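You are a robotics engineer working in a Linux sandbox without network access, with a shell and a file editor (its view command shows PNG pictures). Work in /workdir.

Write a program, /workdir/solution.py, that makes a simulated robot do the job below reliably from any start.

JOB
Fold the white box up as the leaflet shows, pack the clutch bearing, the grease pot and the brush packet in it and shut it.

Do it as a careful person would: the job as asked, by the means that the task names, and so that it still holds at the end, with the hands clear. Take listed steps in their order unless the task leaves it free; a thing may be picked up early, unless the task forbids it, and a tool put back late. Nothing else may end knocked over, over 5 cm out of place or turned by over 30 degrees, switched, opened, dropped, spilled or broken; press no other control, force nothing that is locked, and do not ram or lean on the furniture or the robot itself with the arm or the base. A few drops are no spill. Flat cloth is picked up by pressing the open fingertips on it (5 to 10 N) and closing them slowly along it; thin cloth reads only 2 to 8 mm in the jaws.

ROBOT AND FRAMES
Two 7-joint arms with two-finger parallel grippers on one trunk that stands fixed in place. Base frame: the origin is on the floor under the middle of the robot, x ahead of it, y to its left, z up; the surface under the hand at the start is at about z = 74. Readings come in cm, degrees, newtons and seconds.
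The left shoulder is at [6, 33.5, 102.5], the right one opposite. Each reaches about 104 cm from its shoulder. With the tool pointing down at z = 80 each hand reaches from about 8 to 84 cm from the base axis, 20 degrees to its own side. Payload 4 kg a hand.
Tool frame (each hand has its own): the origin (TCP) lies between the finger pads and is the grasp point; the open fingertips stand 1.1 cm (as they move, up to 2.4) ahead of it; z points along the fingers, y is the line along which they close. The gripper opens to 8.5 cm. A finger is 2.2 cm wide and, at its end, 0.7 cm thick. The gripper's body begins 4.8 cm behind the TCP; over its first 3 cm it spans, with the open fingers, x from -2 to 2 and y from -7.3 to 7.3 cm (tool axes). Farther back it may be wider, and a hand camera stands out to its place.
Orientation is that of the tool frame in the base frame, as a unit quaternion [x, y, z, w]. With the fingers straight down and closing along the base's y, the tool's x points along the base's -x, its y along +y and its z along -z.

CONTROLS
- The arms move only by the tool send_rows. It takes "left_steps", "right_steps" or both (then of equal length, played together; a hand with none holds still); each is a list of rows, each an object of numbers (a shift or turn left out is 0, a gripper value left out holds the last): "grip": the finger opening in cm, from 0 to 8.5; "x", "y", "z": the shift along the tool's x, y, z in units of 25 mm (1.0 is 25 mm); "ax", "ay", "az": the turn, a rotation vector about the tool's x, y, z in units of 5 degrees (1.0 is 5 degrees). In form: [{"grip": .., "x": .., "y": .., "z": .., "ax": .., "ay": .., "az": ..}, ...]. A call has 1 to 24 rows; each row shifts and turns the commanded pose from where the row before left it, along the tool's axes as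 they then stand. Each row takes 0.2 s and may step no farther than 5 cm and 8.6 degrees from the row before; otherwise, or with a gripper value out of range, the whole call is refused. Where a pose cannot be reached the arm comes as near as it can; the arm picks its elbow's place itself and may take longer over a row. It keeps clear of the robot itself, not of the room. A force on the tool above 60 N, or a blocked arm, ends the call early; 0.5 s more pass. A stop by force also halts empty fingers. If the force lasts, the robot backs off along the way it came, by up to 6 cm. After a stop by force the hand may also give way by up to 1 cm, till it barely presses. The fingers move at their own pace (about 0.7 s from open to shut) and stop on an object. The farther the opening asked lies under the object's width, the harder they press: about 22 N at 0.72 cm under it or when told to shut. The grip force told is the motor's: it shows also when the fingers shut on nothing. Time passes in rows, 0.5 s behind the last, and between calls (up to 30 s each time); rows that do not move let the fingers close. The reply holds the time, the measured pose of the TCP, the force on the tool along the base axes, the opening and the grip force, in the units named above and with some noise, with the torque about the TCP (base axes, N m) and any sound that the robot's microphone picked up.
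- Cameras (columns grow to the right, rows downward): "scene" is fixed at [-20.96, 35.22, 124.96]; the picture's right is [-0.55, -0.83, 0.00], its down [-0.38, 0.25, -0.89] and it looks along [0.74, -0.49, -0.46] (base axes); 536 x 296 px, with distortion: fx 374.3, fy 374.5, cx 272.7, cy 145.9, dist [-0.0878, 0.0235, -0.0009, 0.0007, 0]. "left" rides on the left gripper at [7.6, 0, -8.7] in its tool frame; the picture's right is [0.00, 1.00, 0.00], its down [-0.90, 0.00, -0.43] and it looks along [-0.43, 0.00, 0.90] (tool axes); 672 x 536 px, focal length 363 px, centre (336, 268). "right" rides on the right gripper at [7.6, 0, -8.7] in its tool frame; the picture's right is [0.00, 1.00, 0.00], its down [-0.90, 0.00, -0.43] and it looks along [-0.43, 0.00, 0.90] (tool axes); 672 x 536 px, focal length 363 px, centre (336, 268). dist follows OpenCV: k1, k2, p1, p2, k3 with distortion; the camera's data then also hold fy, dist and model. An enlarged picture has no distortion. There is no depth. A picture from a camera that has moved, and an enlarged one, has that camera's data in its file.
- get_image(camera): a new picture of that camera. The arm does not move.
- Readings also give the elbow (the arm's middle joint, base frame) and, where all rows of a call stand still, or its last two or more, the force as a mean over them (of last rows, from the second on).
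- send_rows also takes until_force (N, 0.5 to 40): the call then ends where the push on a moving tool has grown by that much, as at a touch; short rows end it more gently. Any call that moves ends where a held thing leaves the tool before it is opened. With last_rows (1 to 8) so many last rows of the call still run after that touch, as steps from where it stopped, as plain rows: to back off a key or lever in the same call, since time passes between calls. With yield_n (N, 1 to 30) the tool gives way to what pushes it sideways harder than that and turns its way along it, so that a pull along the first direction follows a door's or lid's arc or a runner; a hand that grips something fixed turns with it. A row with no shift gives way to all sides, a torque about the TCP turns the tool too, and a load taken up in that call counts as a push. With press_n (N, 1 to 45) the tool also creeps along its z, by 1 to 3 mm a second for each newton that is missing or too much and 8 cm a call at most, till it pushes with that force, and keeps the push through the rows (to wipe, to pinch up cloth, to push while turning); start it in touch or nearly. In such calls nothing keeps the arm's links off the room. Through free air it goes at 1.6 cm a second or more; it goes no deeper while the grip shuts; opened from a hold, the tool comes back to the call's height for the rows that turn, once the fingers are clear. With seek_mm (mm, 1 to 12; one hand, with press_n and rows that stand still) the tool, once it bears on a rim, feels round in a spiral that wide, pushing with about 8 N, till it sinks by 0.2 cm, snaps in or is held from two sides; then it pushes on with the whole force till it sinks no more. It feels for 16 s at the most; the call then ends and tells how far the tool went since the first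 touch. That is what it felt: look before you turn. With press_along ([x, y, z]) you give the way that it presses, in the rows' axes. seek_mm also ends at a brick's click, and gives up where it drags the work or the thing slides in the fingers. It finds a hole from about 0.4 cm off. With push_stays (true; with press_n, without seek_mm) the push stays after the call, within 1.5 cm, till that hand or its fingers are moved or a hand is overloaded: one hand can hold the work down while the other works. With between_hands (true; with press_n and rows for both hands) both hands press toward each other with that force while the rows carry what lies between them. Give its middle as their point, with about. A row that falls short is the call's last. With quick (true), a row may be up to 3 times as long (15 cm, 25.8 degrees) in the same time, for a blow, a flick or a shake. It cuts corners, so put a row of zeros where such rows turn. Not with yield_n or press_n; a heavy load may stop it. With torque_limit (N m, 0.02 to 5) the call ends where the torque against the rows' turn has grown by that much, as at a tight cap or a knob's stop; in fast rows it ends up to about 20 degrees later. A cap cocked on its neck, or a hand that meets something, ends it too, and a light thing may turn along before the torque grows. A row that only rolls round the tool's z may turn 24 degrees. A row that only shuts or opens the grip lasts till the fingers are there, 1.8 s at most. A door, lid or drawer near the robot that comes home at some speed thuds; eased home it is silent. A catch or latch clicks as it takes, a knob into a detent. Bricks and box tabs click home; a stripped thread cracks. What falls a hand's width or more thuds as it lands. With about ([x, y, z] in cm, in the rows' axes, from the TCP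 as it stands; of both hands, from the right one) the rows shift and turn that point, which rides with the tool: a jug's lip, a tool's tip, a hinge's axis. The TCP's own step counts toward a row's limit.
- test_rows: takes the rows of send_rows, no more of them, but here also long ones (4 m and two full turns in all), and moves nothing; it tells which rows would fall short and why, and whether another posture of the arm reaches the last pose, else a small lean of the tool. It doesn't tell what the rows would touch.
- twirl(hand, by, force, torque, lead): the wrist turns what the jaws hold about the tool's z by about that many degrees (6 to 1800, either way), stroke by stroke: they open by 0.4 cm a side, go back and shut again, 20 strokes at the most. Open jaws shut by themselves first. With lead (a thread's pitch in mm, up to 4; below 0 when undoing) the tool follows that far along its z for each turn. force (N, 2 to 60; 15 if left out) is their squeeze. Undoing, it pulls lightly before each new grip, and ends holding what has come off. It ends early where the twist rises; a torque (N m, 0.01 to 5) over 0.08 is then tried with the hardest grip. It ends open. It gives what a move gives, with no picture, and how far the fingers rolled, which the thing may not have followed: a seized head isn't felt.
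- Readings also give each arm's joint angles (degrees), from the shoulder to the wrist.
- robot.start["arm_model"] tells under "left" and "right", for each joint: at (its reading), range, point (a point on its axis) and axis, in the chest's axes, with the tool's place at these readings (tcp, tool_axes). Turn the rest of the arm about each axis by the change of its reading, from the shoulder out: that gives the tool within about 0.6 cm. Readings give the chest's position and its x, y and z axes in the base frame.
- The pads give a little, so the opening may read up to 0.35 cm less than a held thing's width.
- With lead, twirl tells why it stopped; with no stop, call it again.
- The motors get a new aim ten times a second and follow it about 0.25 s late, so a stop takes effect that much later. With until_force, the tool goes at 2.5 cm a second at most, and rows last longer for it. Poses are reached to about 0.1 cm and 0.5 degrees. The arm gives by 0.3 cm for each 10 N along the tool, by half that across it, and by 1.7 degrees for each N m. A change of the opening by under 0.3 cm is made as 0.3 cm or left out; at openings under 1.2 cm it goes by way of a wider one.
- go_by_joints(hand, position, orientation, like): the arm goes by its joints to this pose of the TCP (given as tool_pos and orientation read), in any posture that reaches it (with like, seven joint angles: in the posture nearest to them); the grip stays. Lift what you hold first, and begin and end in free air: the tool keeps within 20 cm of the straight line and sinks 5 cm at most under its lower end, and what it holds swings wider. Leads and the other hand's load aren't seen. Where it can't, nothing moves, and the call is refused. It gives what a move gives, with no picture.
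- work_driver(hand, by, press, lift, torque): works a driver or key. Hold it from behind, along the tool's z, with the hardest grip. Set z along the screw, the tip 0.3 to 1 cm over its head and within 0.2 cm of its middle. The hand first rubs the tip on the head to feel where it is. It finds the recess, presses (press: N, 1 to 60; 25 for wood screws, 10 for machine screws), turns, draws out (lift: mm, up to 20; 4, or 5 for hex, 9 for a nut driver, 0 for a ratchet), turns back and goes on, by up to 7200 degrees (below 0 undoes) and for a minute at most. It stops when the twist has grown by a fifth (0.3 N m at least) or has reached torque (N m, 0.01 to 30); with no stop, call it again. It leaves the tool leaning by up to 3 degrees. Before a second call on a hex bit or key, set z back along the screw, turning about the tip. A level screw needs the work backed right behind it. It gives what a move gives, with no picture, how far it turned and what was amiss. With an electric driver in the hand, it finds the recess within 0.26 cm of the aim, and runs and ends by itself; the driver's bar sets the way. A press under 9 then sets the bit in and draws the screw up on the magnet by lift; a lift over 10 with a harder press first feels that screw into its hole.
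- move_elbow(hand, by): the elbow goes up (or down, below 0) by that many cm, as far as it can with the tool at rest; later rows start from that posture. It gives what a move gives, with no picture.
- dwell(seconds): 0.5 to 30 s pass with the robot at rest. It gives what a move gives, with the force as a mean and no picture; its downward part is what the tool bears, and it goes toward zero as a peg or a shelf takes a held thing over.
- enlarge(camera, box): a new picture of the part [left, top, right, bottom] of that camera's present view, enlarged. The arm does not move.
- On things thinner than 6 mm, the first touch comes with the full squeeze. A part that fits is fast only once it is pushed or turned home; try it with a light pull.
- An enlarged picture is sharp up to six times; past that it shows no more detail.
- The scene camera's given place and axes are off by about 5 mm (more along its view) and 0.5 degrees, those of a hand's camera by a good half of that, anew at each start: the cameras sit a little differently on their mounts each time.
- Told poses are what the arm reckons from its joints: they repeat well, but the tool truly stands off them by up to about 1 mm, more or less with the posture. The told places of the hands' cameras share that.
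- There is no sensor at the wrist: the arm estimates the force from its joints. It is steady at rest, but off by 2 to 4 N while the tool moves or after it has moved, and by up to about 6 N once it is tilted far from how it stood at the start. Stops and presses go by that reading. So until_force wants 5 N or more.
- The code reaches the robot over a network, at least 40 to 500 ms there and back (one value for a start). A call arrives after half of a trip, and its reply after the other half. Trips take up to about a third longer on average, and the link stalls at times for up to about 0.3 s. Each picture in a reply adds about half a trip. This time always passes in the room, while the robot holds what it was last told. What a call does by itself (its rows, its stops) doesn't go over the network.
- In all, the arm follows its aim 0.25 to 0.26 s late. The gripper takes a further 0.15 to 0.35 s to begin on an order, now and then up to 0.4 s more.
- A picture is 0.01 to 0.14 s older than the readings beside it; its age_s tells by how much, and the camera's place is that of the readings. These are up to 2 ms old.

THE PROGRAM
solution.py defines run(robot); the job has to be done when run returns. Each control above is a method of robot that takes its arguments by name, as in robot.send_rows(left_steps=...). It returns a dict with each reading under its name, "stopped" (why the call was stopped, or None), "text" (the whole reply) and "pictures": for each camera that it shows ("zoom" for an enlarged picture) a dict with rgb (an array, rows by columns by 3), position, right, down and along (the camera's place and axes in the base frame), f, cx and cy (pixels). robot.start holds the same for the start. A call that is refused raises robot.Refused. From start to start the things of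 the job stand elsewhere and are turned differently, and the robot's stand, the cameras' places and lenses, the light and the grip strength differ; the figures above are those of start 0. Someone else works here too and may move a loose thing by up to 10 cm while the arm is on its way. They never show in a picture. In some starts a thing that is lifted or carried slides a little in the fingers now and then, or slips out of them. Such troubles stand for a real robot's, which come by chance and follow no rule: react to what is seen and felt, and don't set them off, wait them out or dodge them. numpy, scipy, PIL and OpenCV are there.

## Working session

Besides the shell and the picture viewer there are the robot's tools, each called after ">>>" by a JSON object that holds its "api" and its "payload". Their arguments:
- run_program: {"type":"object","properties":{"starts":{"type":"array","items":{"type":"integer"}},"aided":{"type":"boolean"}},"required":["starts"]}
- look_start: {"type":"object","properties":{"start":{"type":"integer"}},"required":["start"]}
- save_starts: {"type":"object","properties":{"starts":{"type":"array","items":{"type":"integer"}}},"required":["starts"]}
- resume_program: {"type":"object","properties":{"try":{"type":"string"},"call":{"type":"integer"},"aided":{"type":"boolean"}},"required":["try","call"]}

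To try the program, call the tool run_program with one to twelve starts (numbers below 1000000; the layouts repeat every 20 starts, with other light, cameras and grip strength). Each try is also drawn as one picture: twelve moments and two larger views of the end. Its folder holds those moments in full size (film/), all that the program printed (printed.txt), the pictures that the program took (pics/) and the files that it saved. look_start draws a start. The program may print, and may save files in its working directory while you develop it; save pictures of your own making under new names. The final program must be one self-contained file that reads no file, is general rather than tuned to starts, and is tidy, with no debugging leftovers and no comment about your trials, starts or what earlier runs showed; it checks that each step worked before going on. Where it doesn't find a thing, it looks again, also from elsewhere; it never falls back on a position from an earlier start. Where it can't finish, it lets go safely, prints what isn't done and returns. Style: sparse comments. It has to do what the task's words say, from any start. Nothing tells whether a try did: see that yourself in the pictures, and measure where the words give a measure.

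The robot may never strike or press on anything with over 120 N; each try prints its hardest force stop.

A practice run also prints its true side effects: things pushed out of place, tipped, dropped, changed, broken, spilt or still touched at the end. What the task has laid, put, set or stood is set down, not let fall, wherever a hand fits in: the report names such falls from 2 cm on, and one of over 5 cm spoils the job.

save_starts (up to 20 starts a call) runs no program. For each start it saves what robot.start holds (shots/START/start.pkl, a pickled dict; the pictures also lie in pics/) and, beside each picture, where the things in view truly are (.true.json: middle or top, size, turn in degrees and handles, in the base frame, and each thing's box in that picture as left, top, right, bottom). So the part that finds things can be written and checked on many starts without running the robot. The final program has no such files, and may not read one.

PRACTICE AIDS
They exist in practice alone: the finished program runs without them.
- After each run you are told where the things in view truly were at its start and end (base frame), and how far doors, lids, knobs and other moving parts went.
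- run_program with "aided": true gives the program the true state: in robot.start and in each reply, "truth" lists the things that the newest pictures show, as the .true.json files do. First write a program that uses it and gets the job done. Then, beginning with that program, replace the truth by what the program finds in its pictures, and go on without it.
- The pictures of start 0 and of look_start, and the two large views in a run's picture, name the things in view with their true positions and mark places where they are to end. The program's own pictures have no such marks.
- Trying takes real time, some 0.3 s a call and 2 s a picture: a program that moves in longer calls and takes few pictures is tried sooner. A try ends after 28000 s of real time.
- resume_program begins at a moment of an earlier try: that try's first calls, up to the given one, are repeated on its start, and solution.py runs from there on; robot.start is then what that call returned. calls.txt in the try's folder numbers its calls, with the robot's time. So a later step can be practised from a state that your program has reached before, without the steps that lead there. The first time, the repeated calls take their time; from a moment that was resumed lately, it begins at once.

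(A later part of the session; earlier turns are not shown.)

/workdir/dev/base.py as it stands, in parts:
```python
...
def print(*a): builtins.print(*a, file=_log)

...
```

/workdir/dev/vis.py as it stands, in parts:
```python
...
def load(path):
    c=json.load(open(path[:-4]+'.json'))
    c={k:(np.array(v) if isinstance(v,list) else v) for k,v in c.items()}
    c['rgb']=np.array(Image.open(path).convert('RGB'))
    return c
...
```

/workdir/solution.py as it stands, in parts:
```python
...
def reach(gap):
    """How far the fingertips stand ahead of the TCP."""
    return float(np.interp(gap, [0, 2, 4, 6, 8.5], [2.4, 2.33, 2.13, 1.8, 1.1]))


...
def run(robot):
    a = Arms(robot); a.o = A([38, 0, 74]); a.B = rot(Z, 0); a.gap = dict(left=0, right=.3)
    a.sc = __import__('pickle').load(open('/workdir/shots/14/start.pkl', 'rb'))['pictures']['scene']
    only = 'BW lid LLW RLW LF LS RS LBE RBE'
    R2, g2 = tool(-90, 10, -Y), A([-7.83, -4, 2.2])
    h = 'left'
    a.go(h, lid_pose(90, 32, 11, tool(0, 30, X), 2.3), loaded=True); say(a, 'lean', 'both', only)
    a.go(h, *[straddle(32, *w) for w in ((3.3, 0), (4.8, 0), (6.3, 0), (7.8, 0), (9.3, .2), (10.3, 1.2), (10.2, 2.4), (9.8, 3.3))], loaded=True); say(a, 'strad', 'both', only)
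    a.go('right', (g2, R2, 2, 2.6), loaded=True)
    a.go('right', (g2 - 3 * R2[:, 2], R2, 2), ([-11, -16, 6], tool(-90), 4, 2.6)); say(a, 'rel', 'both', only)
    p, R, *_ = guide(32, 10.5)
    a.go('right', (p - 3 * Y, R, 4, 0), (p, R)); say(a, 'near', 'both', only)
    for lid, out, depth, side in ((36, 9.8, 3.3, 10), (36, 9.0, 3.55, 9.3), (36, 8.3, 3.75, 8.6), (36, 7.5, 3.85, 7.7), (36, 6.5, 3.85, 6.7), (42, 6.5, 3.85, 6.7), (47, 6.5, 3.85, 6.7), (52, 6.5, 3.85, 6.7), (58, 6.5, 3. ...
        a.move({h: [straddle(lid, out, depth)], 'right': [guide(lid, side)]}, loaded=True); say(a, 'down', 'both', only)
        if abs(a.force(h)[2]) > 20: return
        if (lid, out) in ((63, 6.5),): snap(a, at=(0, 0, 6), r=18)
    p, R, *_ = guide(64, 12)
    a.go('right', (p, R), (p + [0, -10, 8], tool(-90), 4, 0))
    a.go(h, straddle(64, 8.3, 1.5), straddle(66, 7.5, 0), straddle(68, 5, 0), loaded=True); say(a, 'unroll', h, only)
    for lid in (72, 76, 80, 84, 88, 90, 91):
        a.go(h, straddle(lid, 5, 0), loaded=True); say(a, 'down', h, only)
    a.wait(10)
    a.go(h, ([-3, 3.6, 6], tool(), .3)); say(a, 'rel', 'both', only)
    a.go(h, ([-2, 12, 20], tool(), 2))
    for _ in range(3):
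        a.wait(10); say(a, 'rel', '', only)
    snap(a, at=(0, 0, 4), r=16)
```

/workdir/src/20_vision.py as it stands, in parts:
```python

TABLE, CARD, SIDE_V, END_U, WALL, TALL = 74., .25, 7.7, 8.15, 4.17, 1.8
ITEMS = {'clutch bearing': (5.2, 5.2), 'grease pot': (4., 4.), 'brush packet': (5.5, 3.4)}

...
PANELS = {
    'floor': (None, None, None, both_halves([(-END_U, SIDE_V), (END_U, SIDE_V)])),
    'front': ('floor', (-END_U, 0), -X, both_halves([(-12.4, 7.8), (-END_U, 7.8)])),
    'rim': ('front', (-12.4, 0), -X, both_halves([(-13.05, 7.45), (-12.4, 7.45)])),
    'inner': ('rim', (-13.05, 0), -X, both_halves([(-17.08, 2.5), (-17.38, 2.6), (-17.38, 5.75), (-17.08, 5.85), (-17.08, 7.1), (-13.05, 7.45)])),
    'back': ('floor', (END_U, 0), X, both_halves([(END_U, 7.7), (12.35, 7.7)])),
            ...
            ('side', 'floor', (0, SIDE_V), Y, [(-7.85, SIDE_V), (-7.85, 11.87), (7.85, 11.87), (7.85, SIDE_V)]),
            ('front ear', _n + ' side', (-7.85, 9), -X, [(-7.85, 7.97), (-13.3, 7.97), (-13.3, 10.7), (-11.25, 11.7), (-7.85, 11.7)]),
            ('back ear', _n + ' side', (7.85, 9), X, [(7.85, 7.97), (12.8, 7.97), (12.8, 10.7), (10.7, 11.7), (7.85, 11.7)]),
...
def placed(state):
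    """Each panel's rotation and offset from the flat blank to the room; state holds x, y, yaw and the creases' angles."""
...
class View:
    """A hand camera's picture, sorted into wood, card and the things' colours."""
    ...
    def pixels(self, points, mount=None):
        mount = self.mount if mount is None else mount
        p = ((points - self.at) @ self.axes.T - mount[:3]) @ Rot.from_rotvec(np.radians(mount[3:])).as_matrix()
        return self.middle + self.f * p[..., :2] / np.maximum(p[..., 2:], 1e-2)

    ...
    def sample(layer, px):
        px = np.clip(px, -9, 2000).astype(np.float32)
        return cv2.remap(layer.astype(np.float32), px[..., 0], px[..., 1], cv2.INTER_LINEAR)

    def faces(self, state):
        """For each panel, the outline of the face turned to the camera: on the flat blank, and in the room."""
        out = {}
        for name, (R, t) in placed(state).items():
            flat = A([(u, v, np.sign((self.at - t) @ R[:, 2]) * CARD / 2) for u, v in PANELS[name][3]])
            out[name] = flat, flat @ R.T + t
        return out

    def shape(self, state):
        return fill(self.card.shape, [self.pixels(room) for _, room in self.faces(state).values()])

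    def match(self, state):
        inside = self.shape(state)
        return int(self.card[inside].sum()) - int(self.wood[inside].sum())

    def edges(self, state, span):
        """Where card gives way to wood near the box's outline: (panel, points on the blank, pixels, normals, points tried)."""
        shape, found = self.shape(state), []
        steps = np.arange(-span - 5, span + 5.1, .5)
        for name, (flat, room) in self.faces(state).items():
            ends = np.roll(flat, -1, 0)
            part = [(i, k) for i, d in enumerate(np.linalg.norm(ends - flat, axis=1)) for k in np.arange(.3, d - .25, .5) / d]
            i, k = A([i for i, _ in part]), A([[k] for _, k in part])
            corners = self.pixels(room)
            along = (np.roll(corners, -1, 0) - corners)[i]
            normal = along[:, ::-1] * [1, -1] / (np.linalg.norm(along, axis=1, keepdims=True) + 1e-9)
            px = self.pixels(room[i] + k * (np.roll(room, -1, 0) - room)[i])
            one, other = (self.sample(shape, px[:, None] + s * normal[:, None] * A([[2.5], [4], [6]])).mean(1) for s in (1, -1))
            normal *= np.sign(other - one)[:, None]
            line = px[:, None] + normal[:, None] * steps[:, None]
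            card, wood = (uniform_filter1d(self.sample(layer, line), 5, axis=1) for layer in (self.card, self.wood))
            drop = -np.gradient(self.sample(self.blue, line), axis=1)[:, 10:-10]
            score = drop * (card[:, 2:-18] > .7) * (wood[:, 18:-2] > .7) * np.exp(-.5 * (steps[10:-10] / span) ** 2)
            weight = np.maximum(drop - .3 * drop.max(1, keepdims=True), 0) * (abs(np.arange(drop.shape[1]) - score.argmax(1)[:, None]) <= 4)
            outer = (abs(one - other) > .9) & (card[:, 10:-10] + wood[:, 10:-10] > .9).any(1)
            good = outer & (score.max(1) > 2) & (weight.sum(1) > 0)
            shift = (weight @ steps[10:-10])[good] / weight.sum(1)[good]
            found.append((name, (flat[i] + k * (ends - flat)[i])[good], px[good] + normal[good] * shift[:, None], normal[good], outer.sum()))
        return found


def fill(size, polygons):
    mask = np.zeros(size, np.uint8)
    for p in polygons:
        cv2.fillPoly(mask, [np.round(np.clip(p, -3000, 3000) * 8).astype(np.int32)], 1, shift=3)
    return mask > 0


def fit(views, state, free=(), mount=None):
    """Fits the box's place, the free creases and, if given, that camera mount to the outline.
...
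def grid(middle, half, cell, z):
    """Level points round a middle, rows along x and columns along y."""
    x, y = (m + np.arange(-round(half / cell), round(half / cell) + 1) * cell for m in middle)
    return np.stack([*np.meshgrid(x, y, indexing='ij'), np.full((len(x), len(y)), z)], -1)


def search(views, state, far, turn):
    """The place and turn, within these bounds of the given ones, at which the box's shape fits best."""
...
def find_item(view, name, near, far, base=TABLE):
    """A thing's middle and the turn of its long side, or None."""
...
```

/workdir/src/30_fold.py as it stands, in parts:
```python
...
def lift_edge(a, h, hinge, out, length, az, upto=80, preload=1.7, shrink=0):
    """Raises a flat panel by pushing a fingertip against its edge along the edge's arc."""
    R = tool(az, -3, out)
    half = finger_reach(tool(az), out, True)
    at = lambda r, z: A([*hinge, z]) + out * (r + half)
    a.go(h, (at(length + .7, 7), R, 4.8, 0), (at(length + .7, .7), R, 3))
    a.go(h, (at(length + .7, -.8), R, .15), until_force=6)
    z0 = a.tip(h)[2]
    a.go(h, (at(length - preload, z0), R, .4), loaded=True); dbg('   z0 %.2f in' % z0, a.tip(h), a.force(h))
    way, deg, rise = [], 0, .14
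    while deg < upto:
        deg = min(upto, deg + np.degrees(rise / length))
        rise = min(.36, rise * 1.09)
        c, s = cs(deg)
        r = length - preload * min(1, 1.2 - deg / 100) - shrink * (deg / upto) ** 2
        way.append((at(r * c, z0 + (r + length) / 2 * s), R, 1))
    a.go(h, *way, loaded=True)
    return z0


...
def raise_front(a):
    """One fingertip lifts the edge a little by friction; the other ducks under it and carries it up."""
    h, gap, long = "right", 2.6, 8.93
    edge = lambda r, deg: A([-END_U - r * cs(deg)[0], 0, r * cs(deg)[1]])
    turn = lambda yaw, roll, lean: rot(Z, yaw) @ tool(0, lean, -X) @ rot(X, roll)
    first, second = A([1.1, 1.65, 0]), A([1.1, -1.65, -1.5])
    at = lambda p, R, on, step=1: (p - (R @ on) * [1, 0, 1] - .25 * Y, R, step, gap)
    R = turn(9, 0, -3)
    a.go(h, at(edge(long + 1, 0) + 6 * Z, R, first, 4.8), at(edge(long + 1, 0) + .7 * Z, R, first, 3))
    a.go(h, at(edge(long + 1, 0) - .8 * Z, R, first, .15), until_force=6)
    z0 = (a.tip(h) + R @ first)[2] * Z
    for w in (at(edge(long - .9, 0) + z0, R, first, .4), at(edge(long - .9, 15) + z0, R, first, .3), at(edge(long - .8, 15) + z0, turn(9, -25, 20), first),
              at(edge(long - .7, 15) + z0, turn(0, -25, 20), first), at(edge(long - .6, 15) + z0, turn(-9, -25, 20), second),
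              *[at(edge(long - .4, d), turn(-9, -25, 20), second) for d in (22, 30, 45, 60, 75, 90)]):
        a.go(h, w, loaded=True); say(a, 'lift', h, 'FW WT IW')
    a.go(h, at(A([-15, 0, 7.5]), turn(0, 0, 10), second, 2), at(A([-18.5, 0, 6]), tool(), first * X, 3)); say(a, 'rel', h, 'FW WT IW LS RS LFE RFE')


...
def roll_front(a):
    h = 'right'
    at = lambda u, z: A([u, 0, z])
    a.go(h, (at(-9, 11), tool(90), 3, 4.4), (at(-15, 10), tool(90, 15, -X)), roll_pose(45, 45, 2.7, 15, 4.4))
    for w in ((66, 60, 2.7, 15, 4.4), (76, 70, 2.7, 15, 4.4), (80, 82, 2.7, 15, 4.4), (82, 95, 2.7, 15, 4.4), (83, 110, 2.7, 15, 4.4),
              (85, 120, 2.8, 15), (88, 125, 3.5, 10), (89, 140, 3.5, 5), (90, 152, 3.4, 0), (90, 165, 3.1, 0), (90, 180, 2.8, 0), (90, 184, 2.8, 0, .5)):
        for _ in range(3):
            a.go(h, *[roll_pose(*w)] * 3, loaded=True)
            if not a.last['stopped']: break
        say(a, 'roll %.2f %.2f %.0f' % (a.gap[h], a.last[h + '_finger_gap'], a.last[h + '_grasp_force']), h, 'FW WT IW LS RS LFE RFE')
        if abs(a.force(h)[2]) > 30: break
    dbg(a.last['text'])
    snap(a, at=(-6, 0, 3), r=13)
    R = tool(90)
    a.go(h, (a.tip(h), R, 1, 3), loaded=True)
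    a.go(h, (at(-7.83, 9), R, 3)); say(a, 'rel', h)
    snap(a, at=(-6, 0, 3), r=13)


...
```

```bash
cd /workdir; for r in 033 035; do echo == $r; cat runs/${r}_start14/log.txt | cut -c1-190 | tail -62; done
```

```text
== 033
   z0 0.03 in [ 20.06 -10.91   0.05] [ -1.72 -18.56   5.2 ]
252 arc L[20.1 2.5 0.2] F[-9 7 41] R[20.1 -9.4 2.9] F[-2 -9 5] RLW=55 box[0. 0.]-92
254 rel R[20.0 -11.8 0.6] F[0 -3 0] RLW=24 box[0. 0.]-92
258 over R[20.1 -7.6 2.8] F[-0 -7 3] RLW=92 box[0. 0.]-92
262 rel R[20.0 -10.6 8.0] F[-0 -1 -1] RLW=50 box[0. 0.]-92
   z0 -0.01 in [20.04 10.88 -0.02] [-2.03 19.07  4.  ]
281 arc L[20.0 8.7 2.7] F[0 1 0] R[20.0 -2.4 0.3] F[-9 -7 40] LLW=20 box[0. 0.]-91
283 rel L[20.1 11.8 0.6] F[1 1 -1] LLW=20 box[0. 0.]-91
286 over L[20.1 7.7 2.7] F[0 6 -0] LLW=90 box[0. 0.]-91
290 rel L[20.0 10.7 8.0] F[1 1 -2] LLW=49 box[0. 0.]-91
   z0 -0.04 in [31.33  0.07  0.65] [21.79 -2.24  0.7 ]
310 arc L[29.4 0.1 3.2] F[6 1 2] R[17.2 0.4 0.3] F[-10 -9 42] LF=65 box[0. 0.]-92
313 rel L[32.3 -0.0 0.3] F[0 1 -0] LF=29 box[0. 0.]-92
316 over L[25.3 0.0 0.8] F[1 1 3] LF=167 box[0. 0.]-92
324 rel L[31.1 -0.0 8.0] F[1 1 1] LF=99 box[-0.   0.1]-92
332 end  FW=89 IW=96 LBE=80 LLW=49 LS=89 RBE=82 RLW=50 RS=89 WT=82 box[-0.1 -0.1]-92
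336 grip 0.95 R[-7.8 0.1 1.5] F[-1 -2 1] FW=90 box[0. 0.]-92
341 dragged R[-7.8 0.1 8.5] F[0 -1 -2] FW=89 box[0. 0.]-90
347 grip 5.15 L[0.2 23.6 0.2] F[1 2 -2] FW=89 box[0. 0.]-90
351 down L[3.2 0.0 0.5] F[1 1 -2] FW=89 box[0. 0.]-90
353 packed L[3.3 -0.0 7.9] F[-0 1 0] FW=89 IW=96 LBE=80 LFE=90 LLW=49 LS=89 RBE=82 RS=89 WT=83 box[0. 0.]-90
359 grip 3.95 L[8.5 22.4 0.3] F[1 1 -1] FW=89 box[0. 0.]-90
363 down L[-2.0 3.6 0.6] F[0 -0 2] FW=89 box[0. 0.]-90
366 packed L[-2.0 3.6 8.0] F[0 2 -0] FW=89 IW=96 LBE=80 LFE=90 LLW=49 LS=89 RBE=82 RS=89 WT=83 box[0. 0.]-90
371 grip 3.35 L[19.2 21.8 0.4] F[-0 1 1] FW=89 box[0. 0.]-90
377 down L[-2.2 -3.0 0.6] F[1 1 2] FW=89 box[0. 0.]-90
380 packed L[-2.2 -3.0 7.9] F[0 1 -1] FW=89 IW=96 LBE=80 LFE=90 LS=89 RBE=82 RLW=50 RS=89 WT=83 box[0. 0.]-90
391 hold R[-7.8 -3.9 2.0] F[0 -2 0] FW=90 LLW=49 LS=89 RS=89 box[ 0.1 -0.1]-90
395 grip 0.33 L[18.6 6.9 1.5] F[-0 -1 6] FW=90 LLW=89 LS=89 LF=99 RS=89 box[ 0.1 -0.1]-91
400 lift L[9.1 7.2 10.6] F[4 3 -0] R[-7.9 -3.9 2.0] F[-1 -2 1] BW=72 FW=90 LLW=89 LS=89 lid=7 LF=99 RS=89 box[0. 0.]-90
406 back L[15.2 7.2 7.8] F[3 2 2] R[-7.8 -3.9 2.0] F[-1 -2 1] BW=36 FW=90 LLW=89 LS=89 lid=5 LF=99 RS=89 box[0.1 0. ]-90
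407 open L[15.3 7.2 7.7] F[1 0 -1] BW=31 FW=90 LLW=51 LS=89 LF=99 RS=89 box[0.1 0. ]-90
410 rel L[16.1 16.0 16.0] F[0 1 -1] BW=31 FW=90 LLW=51 LS=89 LF=99 RS=89 box[0.1 0. ]-90
413 behind L[29.0 4.2 5.4] F[-0 0 1] FW=90 LLW=51 LS=89 LF=99 RLW=50 RS=89 box[0.1 0. ]-90
419 up L[2.6 4.3 15.3] F[1 1 0] R[-7.8 -3.9 2.0] F[-0 -1 1] FW=90 LLW=51 LS=89 lid=31 LF=99 RLW=50 RS=89 box[0.1 0. ]-90
420 strad L[2.5 6.4 14.9] F[-0 0 1] R[-7.8 -3.9 2.0] F[-0 -1 1] FW=90 LLW=51 LS=89 lid=32 LF=99 RLW=50 RS=89 box[0.1 0. ]-90
423 rel L[2.5 6.4 14.9] F[0 0 0] R[-11.0 -15.9 5.9] F[-1 -0 -0] BW=91 FW=89 LLW=51 LS=89 lid=32 LF=99 RLW=50 RS=89 box[0. 0.]-90
428 near L[2.5 6.4 14.9] F[-1 0 -0] R[3.3 -6.4 15.5] F[1 -3 -1] BW=91 LLW=51 LS=89 lid=31 LF=99 RLW=50 RS=89 box[0. 0.]-89
430 down L[2.0 6.3 14.3] F[1 1 -1] R[1.9 -6.4 14.1] F[1 -4 0] BW=91 LLW=51 LS=89 lid=34 LF=99 RLW=50 RS=89 box[-0.1  0. ]-89
431 down L[1.1 6.3 13.4] F[2 3 -0] R[1.0 -6.1 13.2] F[-1 -6 -2] BW=91 LLW=52 LS=89 lid=41 LF=99 RLW=52 RS=89 box[-0.2  0.2]-90
432 down L[0.4 6.4 12.8] F[3 10 6] R[0.3 -6.3 12.6] F[2 -14 6] BW=90 LLW=53 LS=88 lid=48 LF=99 RLW=54 RS=88 box[-0.3  0.1]-90
434 down L[-0.9 6.9 11.3] F[4 21 1] R[-0.9 -6.8 11.1] F[0 -23 2] BW=91 LLW=49 LS=88 lid=49 LF=99 RLW=49 RS=88 box[-0.9  0.2]-90
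436 down L[-2.2 6.2 9.9] F[2 9 2] R[-2.3 -6.0 9.7] F[1 -9 2] LLW=38 LS=88 lid=54 LF=99 RLW=38 RS=88 box[-2.   0.1]-91
436 down L[-2.8 6.0 8.7] F[2 5 1] R[-2.9 -5.9 8.6] F[1 -7 1] LLW=28 LS=88 lid=60 LF=99 RLW=28 RS=88 box[-2.   0.1]-91
437 down L[-3.3 5.9 7.9] F[3 0 1] R[-3.4 -5.8 7.7] F[2 -3 -0] LLW=13 LS=88 lid=70 LF=99 RLW=13 RS=88 box[-2.   0.1]-91
439 down L[-3.3 6.4 7.8] F[1 0 -1] R[-3.3 -6.3 7.7] F[2 -3 1] LLW=12 LS=88 lid=71 LF=99 RLW=12 RS=88 box[-2.1  0.1]-91
  ! off right 0.3 [26.7, 12.7, 3.8, 123.2, -1.7, 44.2, -22.3] 
442 down L[-3.4 6.4 7.5] F[-0 2 2] BW=91 FW=89 LLW=11 LS=88 lid=73 LF=99 RLW=11 box[-2.1  0. ]-91
443 down L[-3.5 6.4 6.6] F[3 1 2] BW=91 FW=89 LLW=4 LS=88 lid=78 LF=99 RLW=4 box[-2.1  0. ]-91
444 down L[-3.7 6.4 5.8] F[1 1 4] BW=91 FW=89 LLW=-5 LS=88 lid=83 LF=99 RS=88 box[-2.2  0. ]-91
445 down L[-3.8 6.3 5.1] F[-1 1 6] BW=91 FW=89 LLW=-15 LS=88 lid=88 LF=99 RS=88 box[-2.2  0. ]-91
445 down L[-3.8 6.4 4.9] F[0 1 8] BW=90 FW=89 LLW=-16 LS=88 lid=90 LF=99 RS=89 box[-2.2  0. ]-91
446 down L[-3.8 6.4 4.8] F[-0 3 15] BW=90 FW=89 LLW=-16 LS=88 lid=90 LF=99 RS=89 box[-2.2  0. ]-91
458 rel L[-4.0 6.1 5.9] F[-0 1 -0] R[-3.5 -20.3 13.6] F[-0 -0 1] BW=90 FW=89 LLW=-8 LS=89 lid=84 LF=99 RS=89 box[-2.2  0. ]-91
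471 rel  LS=89 lid=54 LF=99 RLW=-3 RS=89 box[-2.2  0. ]-91
482 rel  LS=89 lid=54 LF=99 RLW=-3 RS=89 box[-2.2  0. ]-91
492 rel  LS=89 lid=54 LF=99 RLW=-3 RS=89 box[-2.2  0. ]-91
== 035
419 lean L[2.9 2.4 13.9] F[-0 1 -0] R[-7.8 -3.9 2.0] F[-0 -1 -0] LBE=90 LLW=52 LS=89 lid=32 LF=99 RLW=50 RS=89 box[0.1 0. ]-90
422 strad L[1.5 6.1 12.6] F[1 1 -0] R[-7.8 -3.9 2.0] F[-0 -1 -0] LBE=90 LLW=52 LS=89 lid=32 LF=99 RLW=50 RS=89 box[0. 0.]-90
424 rel L[1.5 6.1 12.6] F[1 2 -0] R[-11.0 -16.0 6.0] F[0 -1 0] BW=91 LBE=90 LLW=52 LS=89 lid=32 LF=99 RLW=50 RS=89 box[0. 0.]-90
426 near L[1.5 6.1 12.6] F[0 2 -0] R[-0.7 -11.7 11.2] F[0 -5 -1] BW=91 LBE=90 LLW=52 LS=89 lid=31 LF=99 RBE=90 RLW=50 RS=89 box[0. 0.]-90
427 down L[0.7 6.1 12.1] F[2 0 0] R[-1.2 -11.1 10.5] F[1 -4 -1] BW=91 LBE=90 LLW=52 LS=89 lid=35 LF=99 RBE=90 RLW=50 RS=89 box[-0.1  0. ]-90
428 down L[0.6 5.7 12.0] F[2 1 -1] R[-1.2 -10.4 10.6] F[1 -5 -2] BW=91 LBE=90 LLW=52 LS=89 lid=35 LF=99 RBE=90 RLW=50 RS=89 box[-0.1 -0.1]-90
430 down L[0.8 5.5 12.0] F[4 5 -0] R[-1.3 -9.9 10.5] F[-2 -9 -1] BW=90 LBE=90 LLW=67 LS=89 lid=35 LF=99 RBE=90 RLW=55 RS=89 box[0.  0.2]-91 t1
431 down L[0.7 5.1 11.9] F[4 5 -1] R[-1.3 -9.0 10.5] F[-2 -8 -1] BW=91 LBE=90 LLW=79 LS=89 lid=36 LF=99 RBE=90 RLW=77 RS=89 box[0.1 0.3]-92 t1
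432 down L[0.7 4.6 12.0] F[3 4 -1] R[-1.3 -8.0 10.5] F[-1 -7 -2] BW=91 LBE=90 LLW=113 LS=89 lid=38 LF=99 RBE=90 RLW=89 RS=89 box[0.3 0.6]-94 t1
  ! stopped stopped in row 1 (left hand): the held thing left the tool; the commanded pose is now the measured one
434 down L[-0.3 4.5 11.2] F[3 4 -2] R[-1.8 -7.8 9.6] F[0 -7 0] LBE=90 LLW=103 LS=89 lid=42 LF=99 RBE=90 RLW=90 RS=89 box[0.1 0.5]-93
435 down L[-1.0 4.4 10.5] F[2 5 -2] R[-2.2 -7.8 8.7] F[1 -7 -0] LBE=90 LLW=103 LS=89 lid=46 LF=99 RBE=90 RLW=90 RS=89 box[0.  0.6]-93 t1
436 down L[-1.6 4.4 9.7] F[2 2 -1] R[-2.5 -7.8 7.8] F[1 -7 0] LBE=90 LLW=103 LS=89 lid=51 LF=99 RBE=90 RLW=90 RS=89 box[-0.1  0.5]-93
437 down L[-2.1 4.4 8.7] F[3 5 -1] R[-2.8 -7.8 6.6] F[-0 -6 0] LLW=103 LS=89 lid=57 LF=99 RBE=90 RLW=90 RS=89 box[-0.1  0.5]-93
438 down L[-2.4 4.4 7.8] F[2 3 0] R[-3.0 -7.8 5.7] F[1 -6 -1] LLW=103 LS=89 lid=62 LF=99 RBE=90 RLW=91 RS=89 box[-0.2  0.4]-93
439 down L[-2.3 5.2 7.9] F[1 0 -0] R[-3.0 -10.0 5.7] F[1 -3 -1] LBE=90 LLW=86 LS=88 lid=62 LF=99 RLW=86 RS=89 box[-0.2  0.2]-93
443 unroll L[-2.0 3.6 8.6] F[-0 2 1] BW=91 LBE=90 LLW=86 LS=88 lid=67 LF=99 RLW=86 box[-0.6 -1.5]-92
444 down L[-2.2 3.5 7.9] F[1 0 2] BW=91 LBE=90 LLW=86 LS=88 lid=71 LF=99 RLW=86 box[-0.6 -1.5]-92
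444 down L[-2.5 3.5 7.1] F[-0 1 3] BW=91 LBE=90 LLW=86 LS=88 lid=75 LF=99 RLW=86 box[-0.7 -1.5]-92
445 down L[-2.7 3.6 6.4] F[0 1 -1] BW=91 LBE=90 LLW=87 LS=88 lid=80 LF=99 RLW=87 box[-0.7 -1.5]-92
446 down L[-2.7 3.6 5.7] F[1 1 2] BW=91 LBE=90 LLW=87 LS=89 lid=84 LF=99 RLW=87 box[-0.7 -1.5]-92
447 down L[-2.8 3.6 4.9] F[1 2 1] BW=91 LBE=90 LLW=87 LS=89 lid=88 LF=99 RLW=87 box[-0.7 -1.5]-92
448 down L[-2.8 3.6 4.6] F[1 1 3] BW=91 LBE=90 LLW=87 LS=89 lid=89 LF=99 RLW=87 box[-0.7 -1.5]-92
448 down L[-2.8 3.6 4.4] F[0 2 4] BW=91 LBE=90 LLW=87 LS=89 lid=90 LF=99 RLW=87 box[-0.7 -1.5]-92
461 rel L[-3.0 3.5 6.0] F[0 1 -0] R[-3.0 -23.0 13.5] F[-1 -1 1] BW=91 LBE=90 LLW=87 LS=89 lid=91 LF=99 RLW=87 box[-0.7 -1.5]-92
474 rel  LBE=90 LLW=87 LS=89 lid=91 LF=99 RBE=90 RLW=87 RS=89 box[-0.7 -1.5]-92
484 rel  LBE=90 LLW=87 LS=89 lid=91 LF=99 RBE=90 RLW=87 RS=89 box[-0.7 -1.5]-92
495 rel  LBE=90 LLW=87 LS=89 lid=91 LF=99 RBE=90 RLW=87 RS=89 box[-0.7 -1.5]-92
```

```bash
cd /workdir; grep -n -A22 "^def fold_front" runs/022_start14/solution.py | cut -c1-220; grep -n -A16 "^def run" runs/025_start14/solution.py | cut -c1-200; cat runs/0*/log.txt | grep -o "stopped.*" | sed 's/[0-9.]\+/N/g' | sort | uniq -c | sort -rn | head; head -c 1500 runs/022_start14/calls.txt; grep -h -o "stopped[^\"]*" runs/0*/printed.txt runs/0*/calls.txt | sed 's/[0-9.]\+/N/g' | cut -c1-200| sort | uniq -c | sort -rn | head; python3 -c "
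import pickle; s=pickle.load(open('shots/3/start.pkl','rb')); print([k for k in s])"
```

```text
237:def fold_front(a):
238-    h = 'right'
239-    at = lambda u, z: A([u, 0, z])
240-    raise_front(a)
241-    if truth(a)['front wall']['now'] < 25: return
242-    a.go(h, (at(-19, 6), tool(90), 3, 3.6), (at(-20.6, 2.2), tool(90, 15, -X), 3))
243-    for w in ((40, 0, 2.3), (55, 0, 2.3), (70, 0, 2.3), (90, 0, 2.3), (92, 25, 2.3), (92, 50, 2.3), (92, 70, 2.3), (92, 90, 2.3), (90, 105, 2.3)):
244-        a.go(h, roll_pose(*w, 15, 3.6), loaded=True); say(a, 'up %.2f' % a.last[h + '_finger_gap'], h, 'FW WT IW LS RS LFE RFE')
245-    snap(a, at=(-6, 0, 3), r=13)
246-    for w in ((90, 120, 2.4, 15, 3.0), (90, 135, 2.6, 10, 2.5), (90, 150, 2.8, 5, 2.1), (90, 165, 2.9, 2, 1.5), (90, 180, 3, 0, .9), (90, 184, 3, 0, .5)):
247-        a.go(h, *[roll_pose(*w)] * 3, loaded=True); say(a, 'roll %.2f %.0f' % (a.last[h + '_finger_gap'], a.last[h + '_grasp_force']), h, 'FW WT IW LS RS LFE RFE')
248-    snap(a, at=(-6, 0, 3), r=13)
249-    R = tool(90)
250-    a.go(h, (a.tip(h), R, 1, 3), loaded=True)
251-    a.go(h, (at(-7.83, 9), R, 3)); say(a, 'rel', h)
252-    snap(a, at=(-6, 0, 3), r=13)
253-
254-import builtins
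255-_log = open('log.txt', 'w', buffering=1)
256-np.set_printoptions(precision=2, suppress=True, linewidth=200)
257-def dbg(*a): builtins.print(*a, file=_log)
258-def truth(a): return {t['name'].replace('white box ', ''): t for t in a.last.get('truth', [])}
259-def angles(a):
310:def run(robot):
311-    a = Arms(robot); a.o = A([46.3, .0, 74]); a.B = rot(Z, -1.6); a.gap = dict(left=0, right=3)
312-    a.sc = __import__('pickle').load(open('/workdir/shots/14/start.pkl', 'rb'))['pictures']['scene']
313-    h = 'right'; R = tool(90)
314-    a.go(h, ([-7.7, 0, 5.5], R, 2, 0))
315-    for z in (4.4, 4.2, 4.0, 3.8):
316-        a.go(h, ([-7.7, 0, z], R, .3), loaded=True); say(a, 'seat', h, 'FW WT IW')
317-    a.go(h, ([-7.8, 0, 7], R, 2)); say(a, 'seat', h, 'FW WT IW')
318-    a.free('left', 3 * Z)
319-    a.go('left', ([4, 0, 10], tool(45, 30, X + Y)), ([5, 8, 12], tool()))
320-    a.go(h, ([-7.8, 0, 7], R, 2, 3), ([-7.8, 0, 1.6], R))
321-    a.go(h, ([-7.8, 0, 1.6], R, 2, .6), loaded=True); say(a, 'grip', h)
322-    a.go(h, ([-20.8, 2, 1.6], R, 1.5), loaded=True)
323-    a.go(h, ([-20.8, 2, 1.6], R, 1.5, 3))
324-    a.go(h, ([-20.8, 2, 9], R, 3)); snap(a, at=(0, 0, 0), r=25); boxtruth(a); dbg(a.o)
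325-    a.move({'right': a.swing('right', [15, -13, 9], 0), 'left': a.swing('left', [20, 6, 10], 0)})
326-    hold(a, 'left', (20, 2.5), tool(0, 15, Y))
      5 stopped stopped in row N (right hand): the held thing left the tool; the commanded pose is now the measured one
      3 stopped stopped in row N (left hand): the held thing left the tool; the commanded pose is now the measured one
      1 stopped stopped in row N (right hand): the force on the tool passed its limit at N N (the readings are from after the stop); the commanded pose is now the measured one
      1 stopped stopped in row N (left hand): the force on the tool passed its limit at N N (the readings are from after the stop); the commanded pose is now the measured one
      1 stopped in row N (ri [-N -N  N ]
1 5.0 s send_rows
2 7.0 s send_rows
3 8.2 s send_rows
4 9.2 s send_rows
5 11.5 s send_rows
6 13.6 s send_rows
7 15.4 s send_rows
8 19.8 s send_rows
9 21.8 s send_rows
10 25.2 s send_rows
11 45.8 s dwell
12 48.2 s send_rows
13 49.5 s send_rows
14 51.1 s send_rows
15 53.5 s send_rows
16 54.7 s send_rows
17 55.7 s send_rows
18 57.1 s send_rows
19 59.5 s send_rows
20 61.3 s send_rows
21 65.7 s send_rows
22 67.7 s send_rows
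23 71.0 s send_rows
24 91.6 s dwell
25 94.8 s send_rows
26 99.0 s send_rows
27 101.6 s dwell
28 103.4 s send_rows
29 108.0 s send_rows
30 110.5 s dwell
31 112.3 s send_rows
32 113.9 s send_rows
33 115.3 s send_rows
34 117.6 s send_rows
35 119.8 s send_rows
36 121.0 s send_rows
37 122.0 s send_rows
38 127.1 s send_rows
39 129.7 s dwell
40 132.2 s send_rows
41 136.8 s send_rows
42 139.4 s dwell
43 141.2 s send_rows
44 142.6 s send_rows
45 145.7 s send_rows
46 147.1 s send_rows
47 148.3 s send_rows
48 149.3 s send_rows
49 150.8 s send_rows
50 152.6 s send_rows
51 154.4 s send_rows
52 156.4 s send_rows
53 158.0 s send_rows
54 159.0 s send_rows
55 160.0 s send_rows
56 160.8 s send_rows
57 161.8 s send_rows
58 162.9 s send_rows
59 164.2 s send_rows
60 165.4 s send_rows
61 166.6 s send_rows
62 168.5 s send_rows
63 171.9 s send_rows
64 173.5 s send_rows
65 175.2 s send_rows
66 176.4 s send_rows
67 177.6 s send_rows
68 178.6 s send_rows
69 179.6 s send_rows
70 180.6 s send_rows
71 181.4 s send_rows
72 182.2 s send_rows
73 182.2 s enlarge
74 183.5 s send_rows
75 184.7 s       1 stopped', 'text', 'time', 'left_tool_pos', 'left_orientation', 'left_ft_force', 'left_ft_torque', 'left_finger_gap', 'left_grasp_force', 'left_joint angles', 'left_elbow', 'right_tool_pos', 'right_ori
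      1 stopped in row N (left hand): the force on the tool changed by as much as was asked; the commanded pose now lies on the row's line, as far along as the tool got
['stopped', 'text', 'time', 'left_tool_pos', 'left_orientation', 'left_ft_force', 'left_ft_torque', 'left_finger_gap', 'left_grasp_force', 'left_joint angles', 'left_elbow', 'right_tool_pos', 'right_orientation', 'right_ft_force', 'right_ft_torque', 'right_finger_gap', 'right_grasp_force', 'right_joint angles', 'right_elbow', 'chest position', 'chest axes', 'pictures', 'arm_model']
```

```bash
cd /workdir; mkdir -p dev/old; cp src/* dev/old/; rm src/30_fold.py
cat > src/10_motion.py <<'EOF'
"""Folds the flat white box, packs three things in it and shuts it. Lengths are in cm, angles in degrees."""
import re

import cv2
import numpy as np
from scipy.ndimage import distance_transform_edt, uniform_filter1d
from scipy.optimize import least_squares
from scipy.spatial.transform import Rotation as Rot

A = np.array
X, Y, Z = np.eye(3)
norm = np.linalg.norm
HANDS = ('left', 'right')
SHOULDERS = {'left': A([6, 33.5, 102.5]), 'right': A([6, -33.5, 102.5])}
TABLE, WRIST = 74., 30.95


class Trouble(Exception):
    """A step did not work out."""


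def rot(axis, deg):
    return Rot.from_rotvec(A(axis, float) / norm(axis) * np.radians(deg)).as_matrix()


def cs(deg):
    return np.cos(np.radians(deg)), np.sin(np.radians(deg))


def tool(az=0, lean=0, toward=X):
    """Fingers down, camera toward azimuth az, the hand leaning toward a level direction."""
    return rot(np.cross(Z, toward), lean) @ rot(Z, az) * [1, -1, -1]


def ahead(gap):
    """How far the fingertips stand ahead of the TCP."""
    return float(np.interp(gap, [0, 2, 4, 6, 8.5], [2.4, 2.33, 2.13, 1.8, 1.1]))


class Arms:
    """Moves fingertips in a work frame on the table. The frame may be mirrored, so that one way serves either hand:
    'own' is the hand on the frame's +y side."""

    def __init__(self, robot):
        self.robot, self.last, self.clicks = robot, dict(robot.start), 0
        self.cmd = {h: self.pose(h) for h in HANDS}
        self.gap = {h: min(8.5, self.last[h + '_finger_gap']) for h in HANDS}
        self.frame()

    def frame(self, x=0, y=0, yaw=0, side=1):
        self.yaw, self.side, self.flip = yaw, side, [1, side, 1]
        self.origin, self.axes = A([x, y, TABLE]), rot(Z, yaw) * self.flip
        self.own, self.other = HANDS[::side]

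    def pose(self, h):
        return A(self.last[h + '_tool_pos'], float), Rot.from_quat(self.last[h + '_orientation']).as_matrix()

    def force(self, h):
        return self.axes.T @ A(self.last[h + '_ft_force'], float)

    def opening(self, h):
        return self.last[h + '_finger_gap']

    def local(self, h):
        """The measured fingertip and tool axes in the work frame."""
        p, R = self.pose(h)
        return self.axes.T @ (p + R[:, 2] * ahead(self.gap[h]) - self.origin), self.axes.T @ R * self.flip

    def world(self, h, tip, R, gap):
        """The TCP's pose for this fingertip; the hand leans as far as it must to keep its wrist within reach."""
        tip, R = self.origin + self.axes @ A(tip, float), self.axes @ R * self.flip
        for _ in range(30):
            arm = tip - R[:, 2] * (ahead(gap) + WRIST) - SHOULDERS[h]
            if 26.5 < norm(arm) < 71:
                break
            R = rot(np.cross(R[:, 2], arm), np.sign(norm(arm) - 50)) @ R
        return tip - R[:, 2] * ahead(gap), R

    def send(self, steps, **options):
        self.last.update(self.robot.send_rows(**{h + '_steps': rows for h, rows in steps.items()}, **options))
        self.clicks += ''.join(re.findall(r'heard:.*', self.last['text'])).count('click')
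        if self.last['stopped']:
            self.cmd = {h: self.pose(h) for h in HANDS}
        return self.last['stopped']

    @staticmethod
    def count(start, end, step):
        turn = np.degrees(Rot.from_matrix(start[1].T @ end[1]).magnitude())
        return int(max(1, np.ceil(norm(end[0] - start[0]) / step), np.ceil(turn / 8.4)))

    @staticmethod
    def rows(start, end, gap, n):
        (p0, R0), (p1, R1) = start, end
        turn = Rot.from_matrix(R0.T @ R1).as_rotvec() / n
        shifts = [(R0 @ Rot.from_rotvec(turn * i).as_matrix()).T @ (p1 - p0) / n for i in range(n)]
        return [dict(zip(('x', 'y', 'z', 'ax', 'ay', 'az', 'grip'), map(float, [*d / 2.5, *np.degrees(turn) / 5, gap]))) for d in shifts]

    def goals(self, h, way):
        """A way is a list of (tip, axes[, step[, gap]]); step and gap also hold for the points that follow."""
        out, step, gap = [], 4.8, self.gap[h]
        for tip, R, *more in way:
            step, gap = (*more, *(step, gap)[len(more):])
            out.append((self.world(h, tip, R, gap), step, gap))
        return out

    def move(self, ways, loaded=False, carrying=False, **options):
        """The hands pass their points in step. Tells whether the touch asked for ended the move."""
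        goals = {h: self.goals(h, way) for h, way in ways.items()}
        total, first = max(map(len, goals.values())), 0
        goals = {h: g + g[-1:] * (total - len(g)) for h, g in goals.items()}
        for _ in range(8):
            at, steps, owner = dict(self.cmd), {h: [] for h in goals}, []
            for k in range(first, total):
                n = max(self.count(at[h], *g[k][:2]) for h, g in goals.items())
                owner += [k] * n
                for h, g in goals.items():
                    steps[h] += self.rows(at[h], g[k][0], g[k][2], n)
                    at[h], self.gap[h] = g[k][0], g[k][2]
            for i in range(0, len(owner), 24):
                why = self.send({h: rows[i:i + 24] for h, rows in steps.items()}, **options)
                if why:
                    break
            if not why:
                break
            if 'as was asked' in why:
                return True
            dbg('  ! stopped', why[:110])  #D
            if carrying or 'left the tool' not in why:
                raise Trouble(why.split(';')[0])
            # Card that slides over the pads is no lost load: go on from there.
            row = re.search(r'row (\d+)', why)
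            first = owner[min(i + (int(row[1]) - 1 if row else 0), len(owner) - 1)]
        else:
            raise Trouble('the move keeps being stopped')
        misses = {h: norm(self.pose(h)[0] - at[h][0]) * (not loaded) for h in ways}
        for h, miss in misses.items():
            if miss > .3: dbg('  ! off', h, round(miss, 2), self.last[h + '_joint angles'], self.last['text'].split('time:')[0])  #D
            self.cmd[h] = self.pose(h) if miss > .3 else at[h]
        if max(misses.values()) > 2:
            raise Trouble('a hand did not get there')
        return False

    def go(self, h, *way, **options):
        return self.move({h: way}, **options)

    def swing(self, h, tip, az=0, gap=0):
        """A way to an upright pose that turns the wrist round the side that its joint allows."""
        start, R = self.local(h)
        low = (-215 if h == self.own else -145) - self.side * self.yaw
        a0, a1 = [(a - low) % 360 + low for a in (np.degrees(np.arctan2(R[1, 0], R[0, 0])), az)]
        n = int(abs(a1 - a0) // 100) + 1
        return [(start + (A(tip) - start) * k / n, tool(a0 + (a1 - a0) * k / n), 4.8, gap) for k in range(1, n + 1)]

    def shift(self, h, by, n):
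        return [dict(zip('xyz', map(float, self.pose(h)[1].T @ self.axes @ by / 2.5 / n)))] * n

    def press(self, h, newtons, rows):
        down = [float(x) for x in -self.pose(h)[1][2]]
        if self.send({h: rows}, press_n=newtons, press_along=down, push_stays=True):
            raise Trouble(self.last['stopped'].split(';')[0])

    def rise(self, h, by):
        """Lifts a hand straight up; in free air its measured pose is its commanded one."""
        self.send({h: self.shift(h, by * Z, 4) + [{}]})
        self.cmd[h] = self.pose(h)

    def wait(self, seconds):
        self.last.update(self.robot.dwell(seconds=seconds))
EOF
sed -i 's/^TABLE, CARD, SIDE_V, END_U, WALL, TALL = 74., /CARD, SIDE_V, END_U, WALL, TALL = /; s/np.linalg.norm/norm/g' src/20_vision.py
cat >> src/20_vision.py <<'EOF'


def clear_table(views, box, items):
    """Points on the table, one a cm, and which of them are bare or hold only the job's own things."""
    points = grid((box['x'] + 5, box['y'] + 20), 65, 1, TABLE)
    own = fill(points.shape[:2], [(room - points[0, 0])[:, 1::-1] for _, room in views[0].faces(box).values()])
    free = cv2.dilate(own.astype(np.uint8), np.ones((5, 5))) > 0
    for view in views:
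        free |= view.sample(view.wood, view.pixels(points)) > .5
    for at, _ in items.values():
        free |= norm(points[..., :2] - at, axis=2) < 5
    return points[..., :2], cv2.morphologyEx(free.astype(np.uint8), cv2.MORPH_CLOSE, np.ones((3, 3))) > 0
EOF
cat > src/30_ways.py <<'EOF'


# Fingertip poses in the box's frame: x toward the lid, y toward the own hand, z up from the table.

def finger(R, d):
    """How far the shut fingers' ends stand out from their middle along d."""
    x, y, z = R.T @ d
    return max(1.1 * abs(x) + .75 * abs(y), .7 * abs(x) + 1.3 * abs(y) - .9 * z)


def ray(deg, out=X):
    """The direction of a panel that lay along 'out' and has been raised by this angle."""
    return out * cs(deg)[0] + Z * cs(deg)[1]


def behind(crease, out, r, deg, R):
    """The shut fingertip against the outer face of a panel, r from its crease."""
    n = ray(deg - 90, out)
    return crease + CARD / 2 * Z + r * ray(deg, out) + n * (CARD / 2 + finger(R, -n)), R, 1


def rolling(wall, roll, r, lean, gap=None):
    """The far fingertip on the inner wall, r from its crease; with no gap given, the near one behind the front wall."""
    R, foot = tool(90, lean, -X), A([-END_U, 0, CARD / 2])
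    far, n, back = R[:, 1], ray(wall + roll - 90, -X), ray(wall - 90, -X)
    stand = max(-n @ (far * y - R[:, 2] * z) for y, z in ((0, 0), (.75, 0), (1.2, .65)))
    p = foot + 4.25 * ray(wall, -X) + .65 * ray(wall + min(90, roll * .85), -X) + r * ray(wall + roll, -X) + (stand + CARD / 2) * n
    if gap is None:
        gap = (CARD / 2 - (p - foot) @ back) / -(far @ back)
    return p - far * gap / 2, R, 1, gap


def on_lid(lid, r, v=0):
    """A point on the outside of the lid, r from its crease, and the normal there; the back wall stands."""
    return A([END_U, v, CARD / 2 + 4.2]) + r * ray(90 + lid) + ray(lid) * CARD / 2, ray(lid)


def pushing(lid, r, v, R):
    p, n = on_lid(lid, r, v)
    return p + n * finger(R, -n), R, 1.5


def straddling(lid, out, depth, inner=2.3):
    """One fingertip on the lid, the other beside its wing: 'out' from the middle and 'depth' under the lid."""
    p, n = on_lid(lid, 11, inner)
    gap = float(np.hypot(out - inner, depth))
    R = rot(Y, min(45, 90 - lid)) @ tool(0, np.degrees(np.arctan2(depth, out - inner)), Y)
    return p + n * 1.1 * abs(R[:, 0] @ n) - R[:, 1] * gap / 2, R, 1, gap


def guiding(lid, out):
    """The other hand's shut fingers beside the other wing."""
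    p, n = on_lid(lid, 10.5, -out - 1.1)
    return p - 4 * n, rot(Y, min(40, 90 - lid)) @ tool(-90, 16, -Y), 1, 0
EOF
cat > src/40_job.py <<'EOF'


SLOTS = {'clutch bearing': (3.2, 0), 'grease pot': (-2, 3.6), 'brush packet': (-2.2, -3.1)}


class Job(Arms):
    def __init__(self, robot):
        super().__init__(robot)
        self.mounts = {h: np.zeros(6) for h in HANDS}
        self.box, self.items, self.pin, self.lead, self.attempt = None, {}, None, 1, 0

    # Looking

    def view(self, h):
        self.last.update(self.robot.get_image(camera=h))
        return View(self.last['pictures'][h], self.mounts[h])

    def face(self, side):
        self.frame(self.box['x'], self.box['y'], self.box['yaw'], side)

    def locate(self, views, creases=(), reach=(0, 12), mount=None):
        """Finds the box anew and measures these creases, which come with the angles expected of them."""
        creases = dict(creases)
        for far in reach:
            box = {**self.box, **creases}
            box = fit(views, search(views, box, far, 2 * far) if far else box)[0]
            for name, expected in creases.items():
                box[name] = max(range(0, 121, 6), key=lambda deg: sum(v.match({**box, name: deg}) for v in views) - 2 * abs(deg - expected))
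            box, share = fit(views, box, creases, mount)
            seen(self, box, share, creases, far, mount)  #D
            if share > .45:
                self.box = box
                return self.face(self.side)
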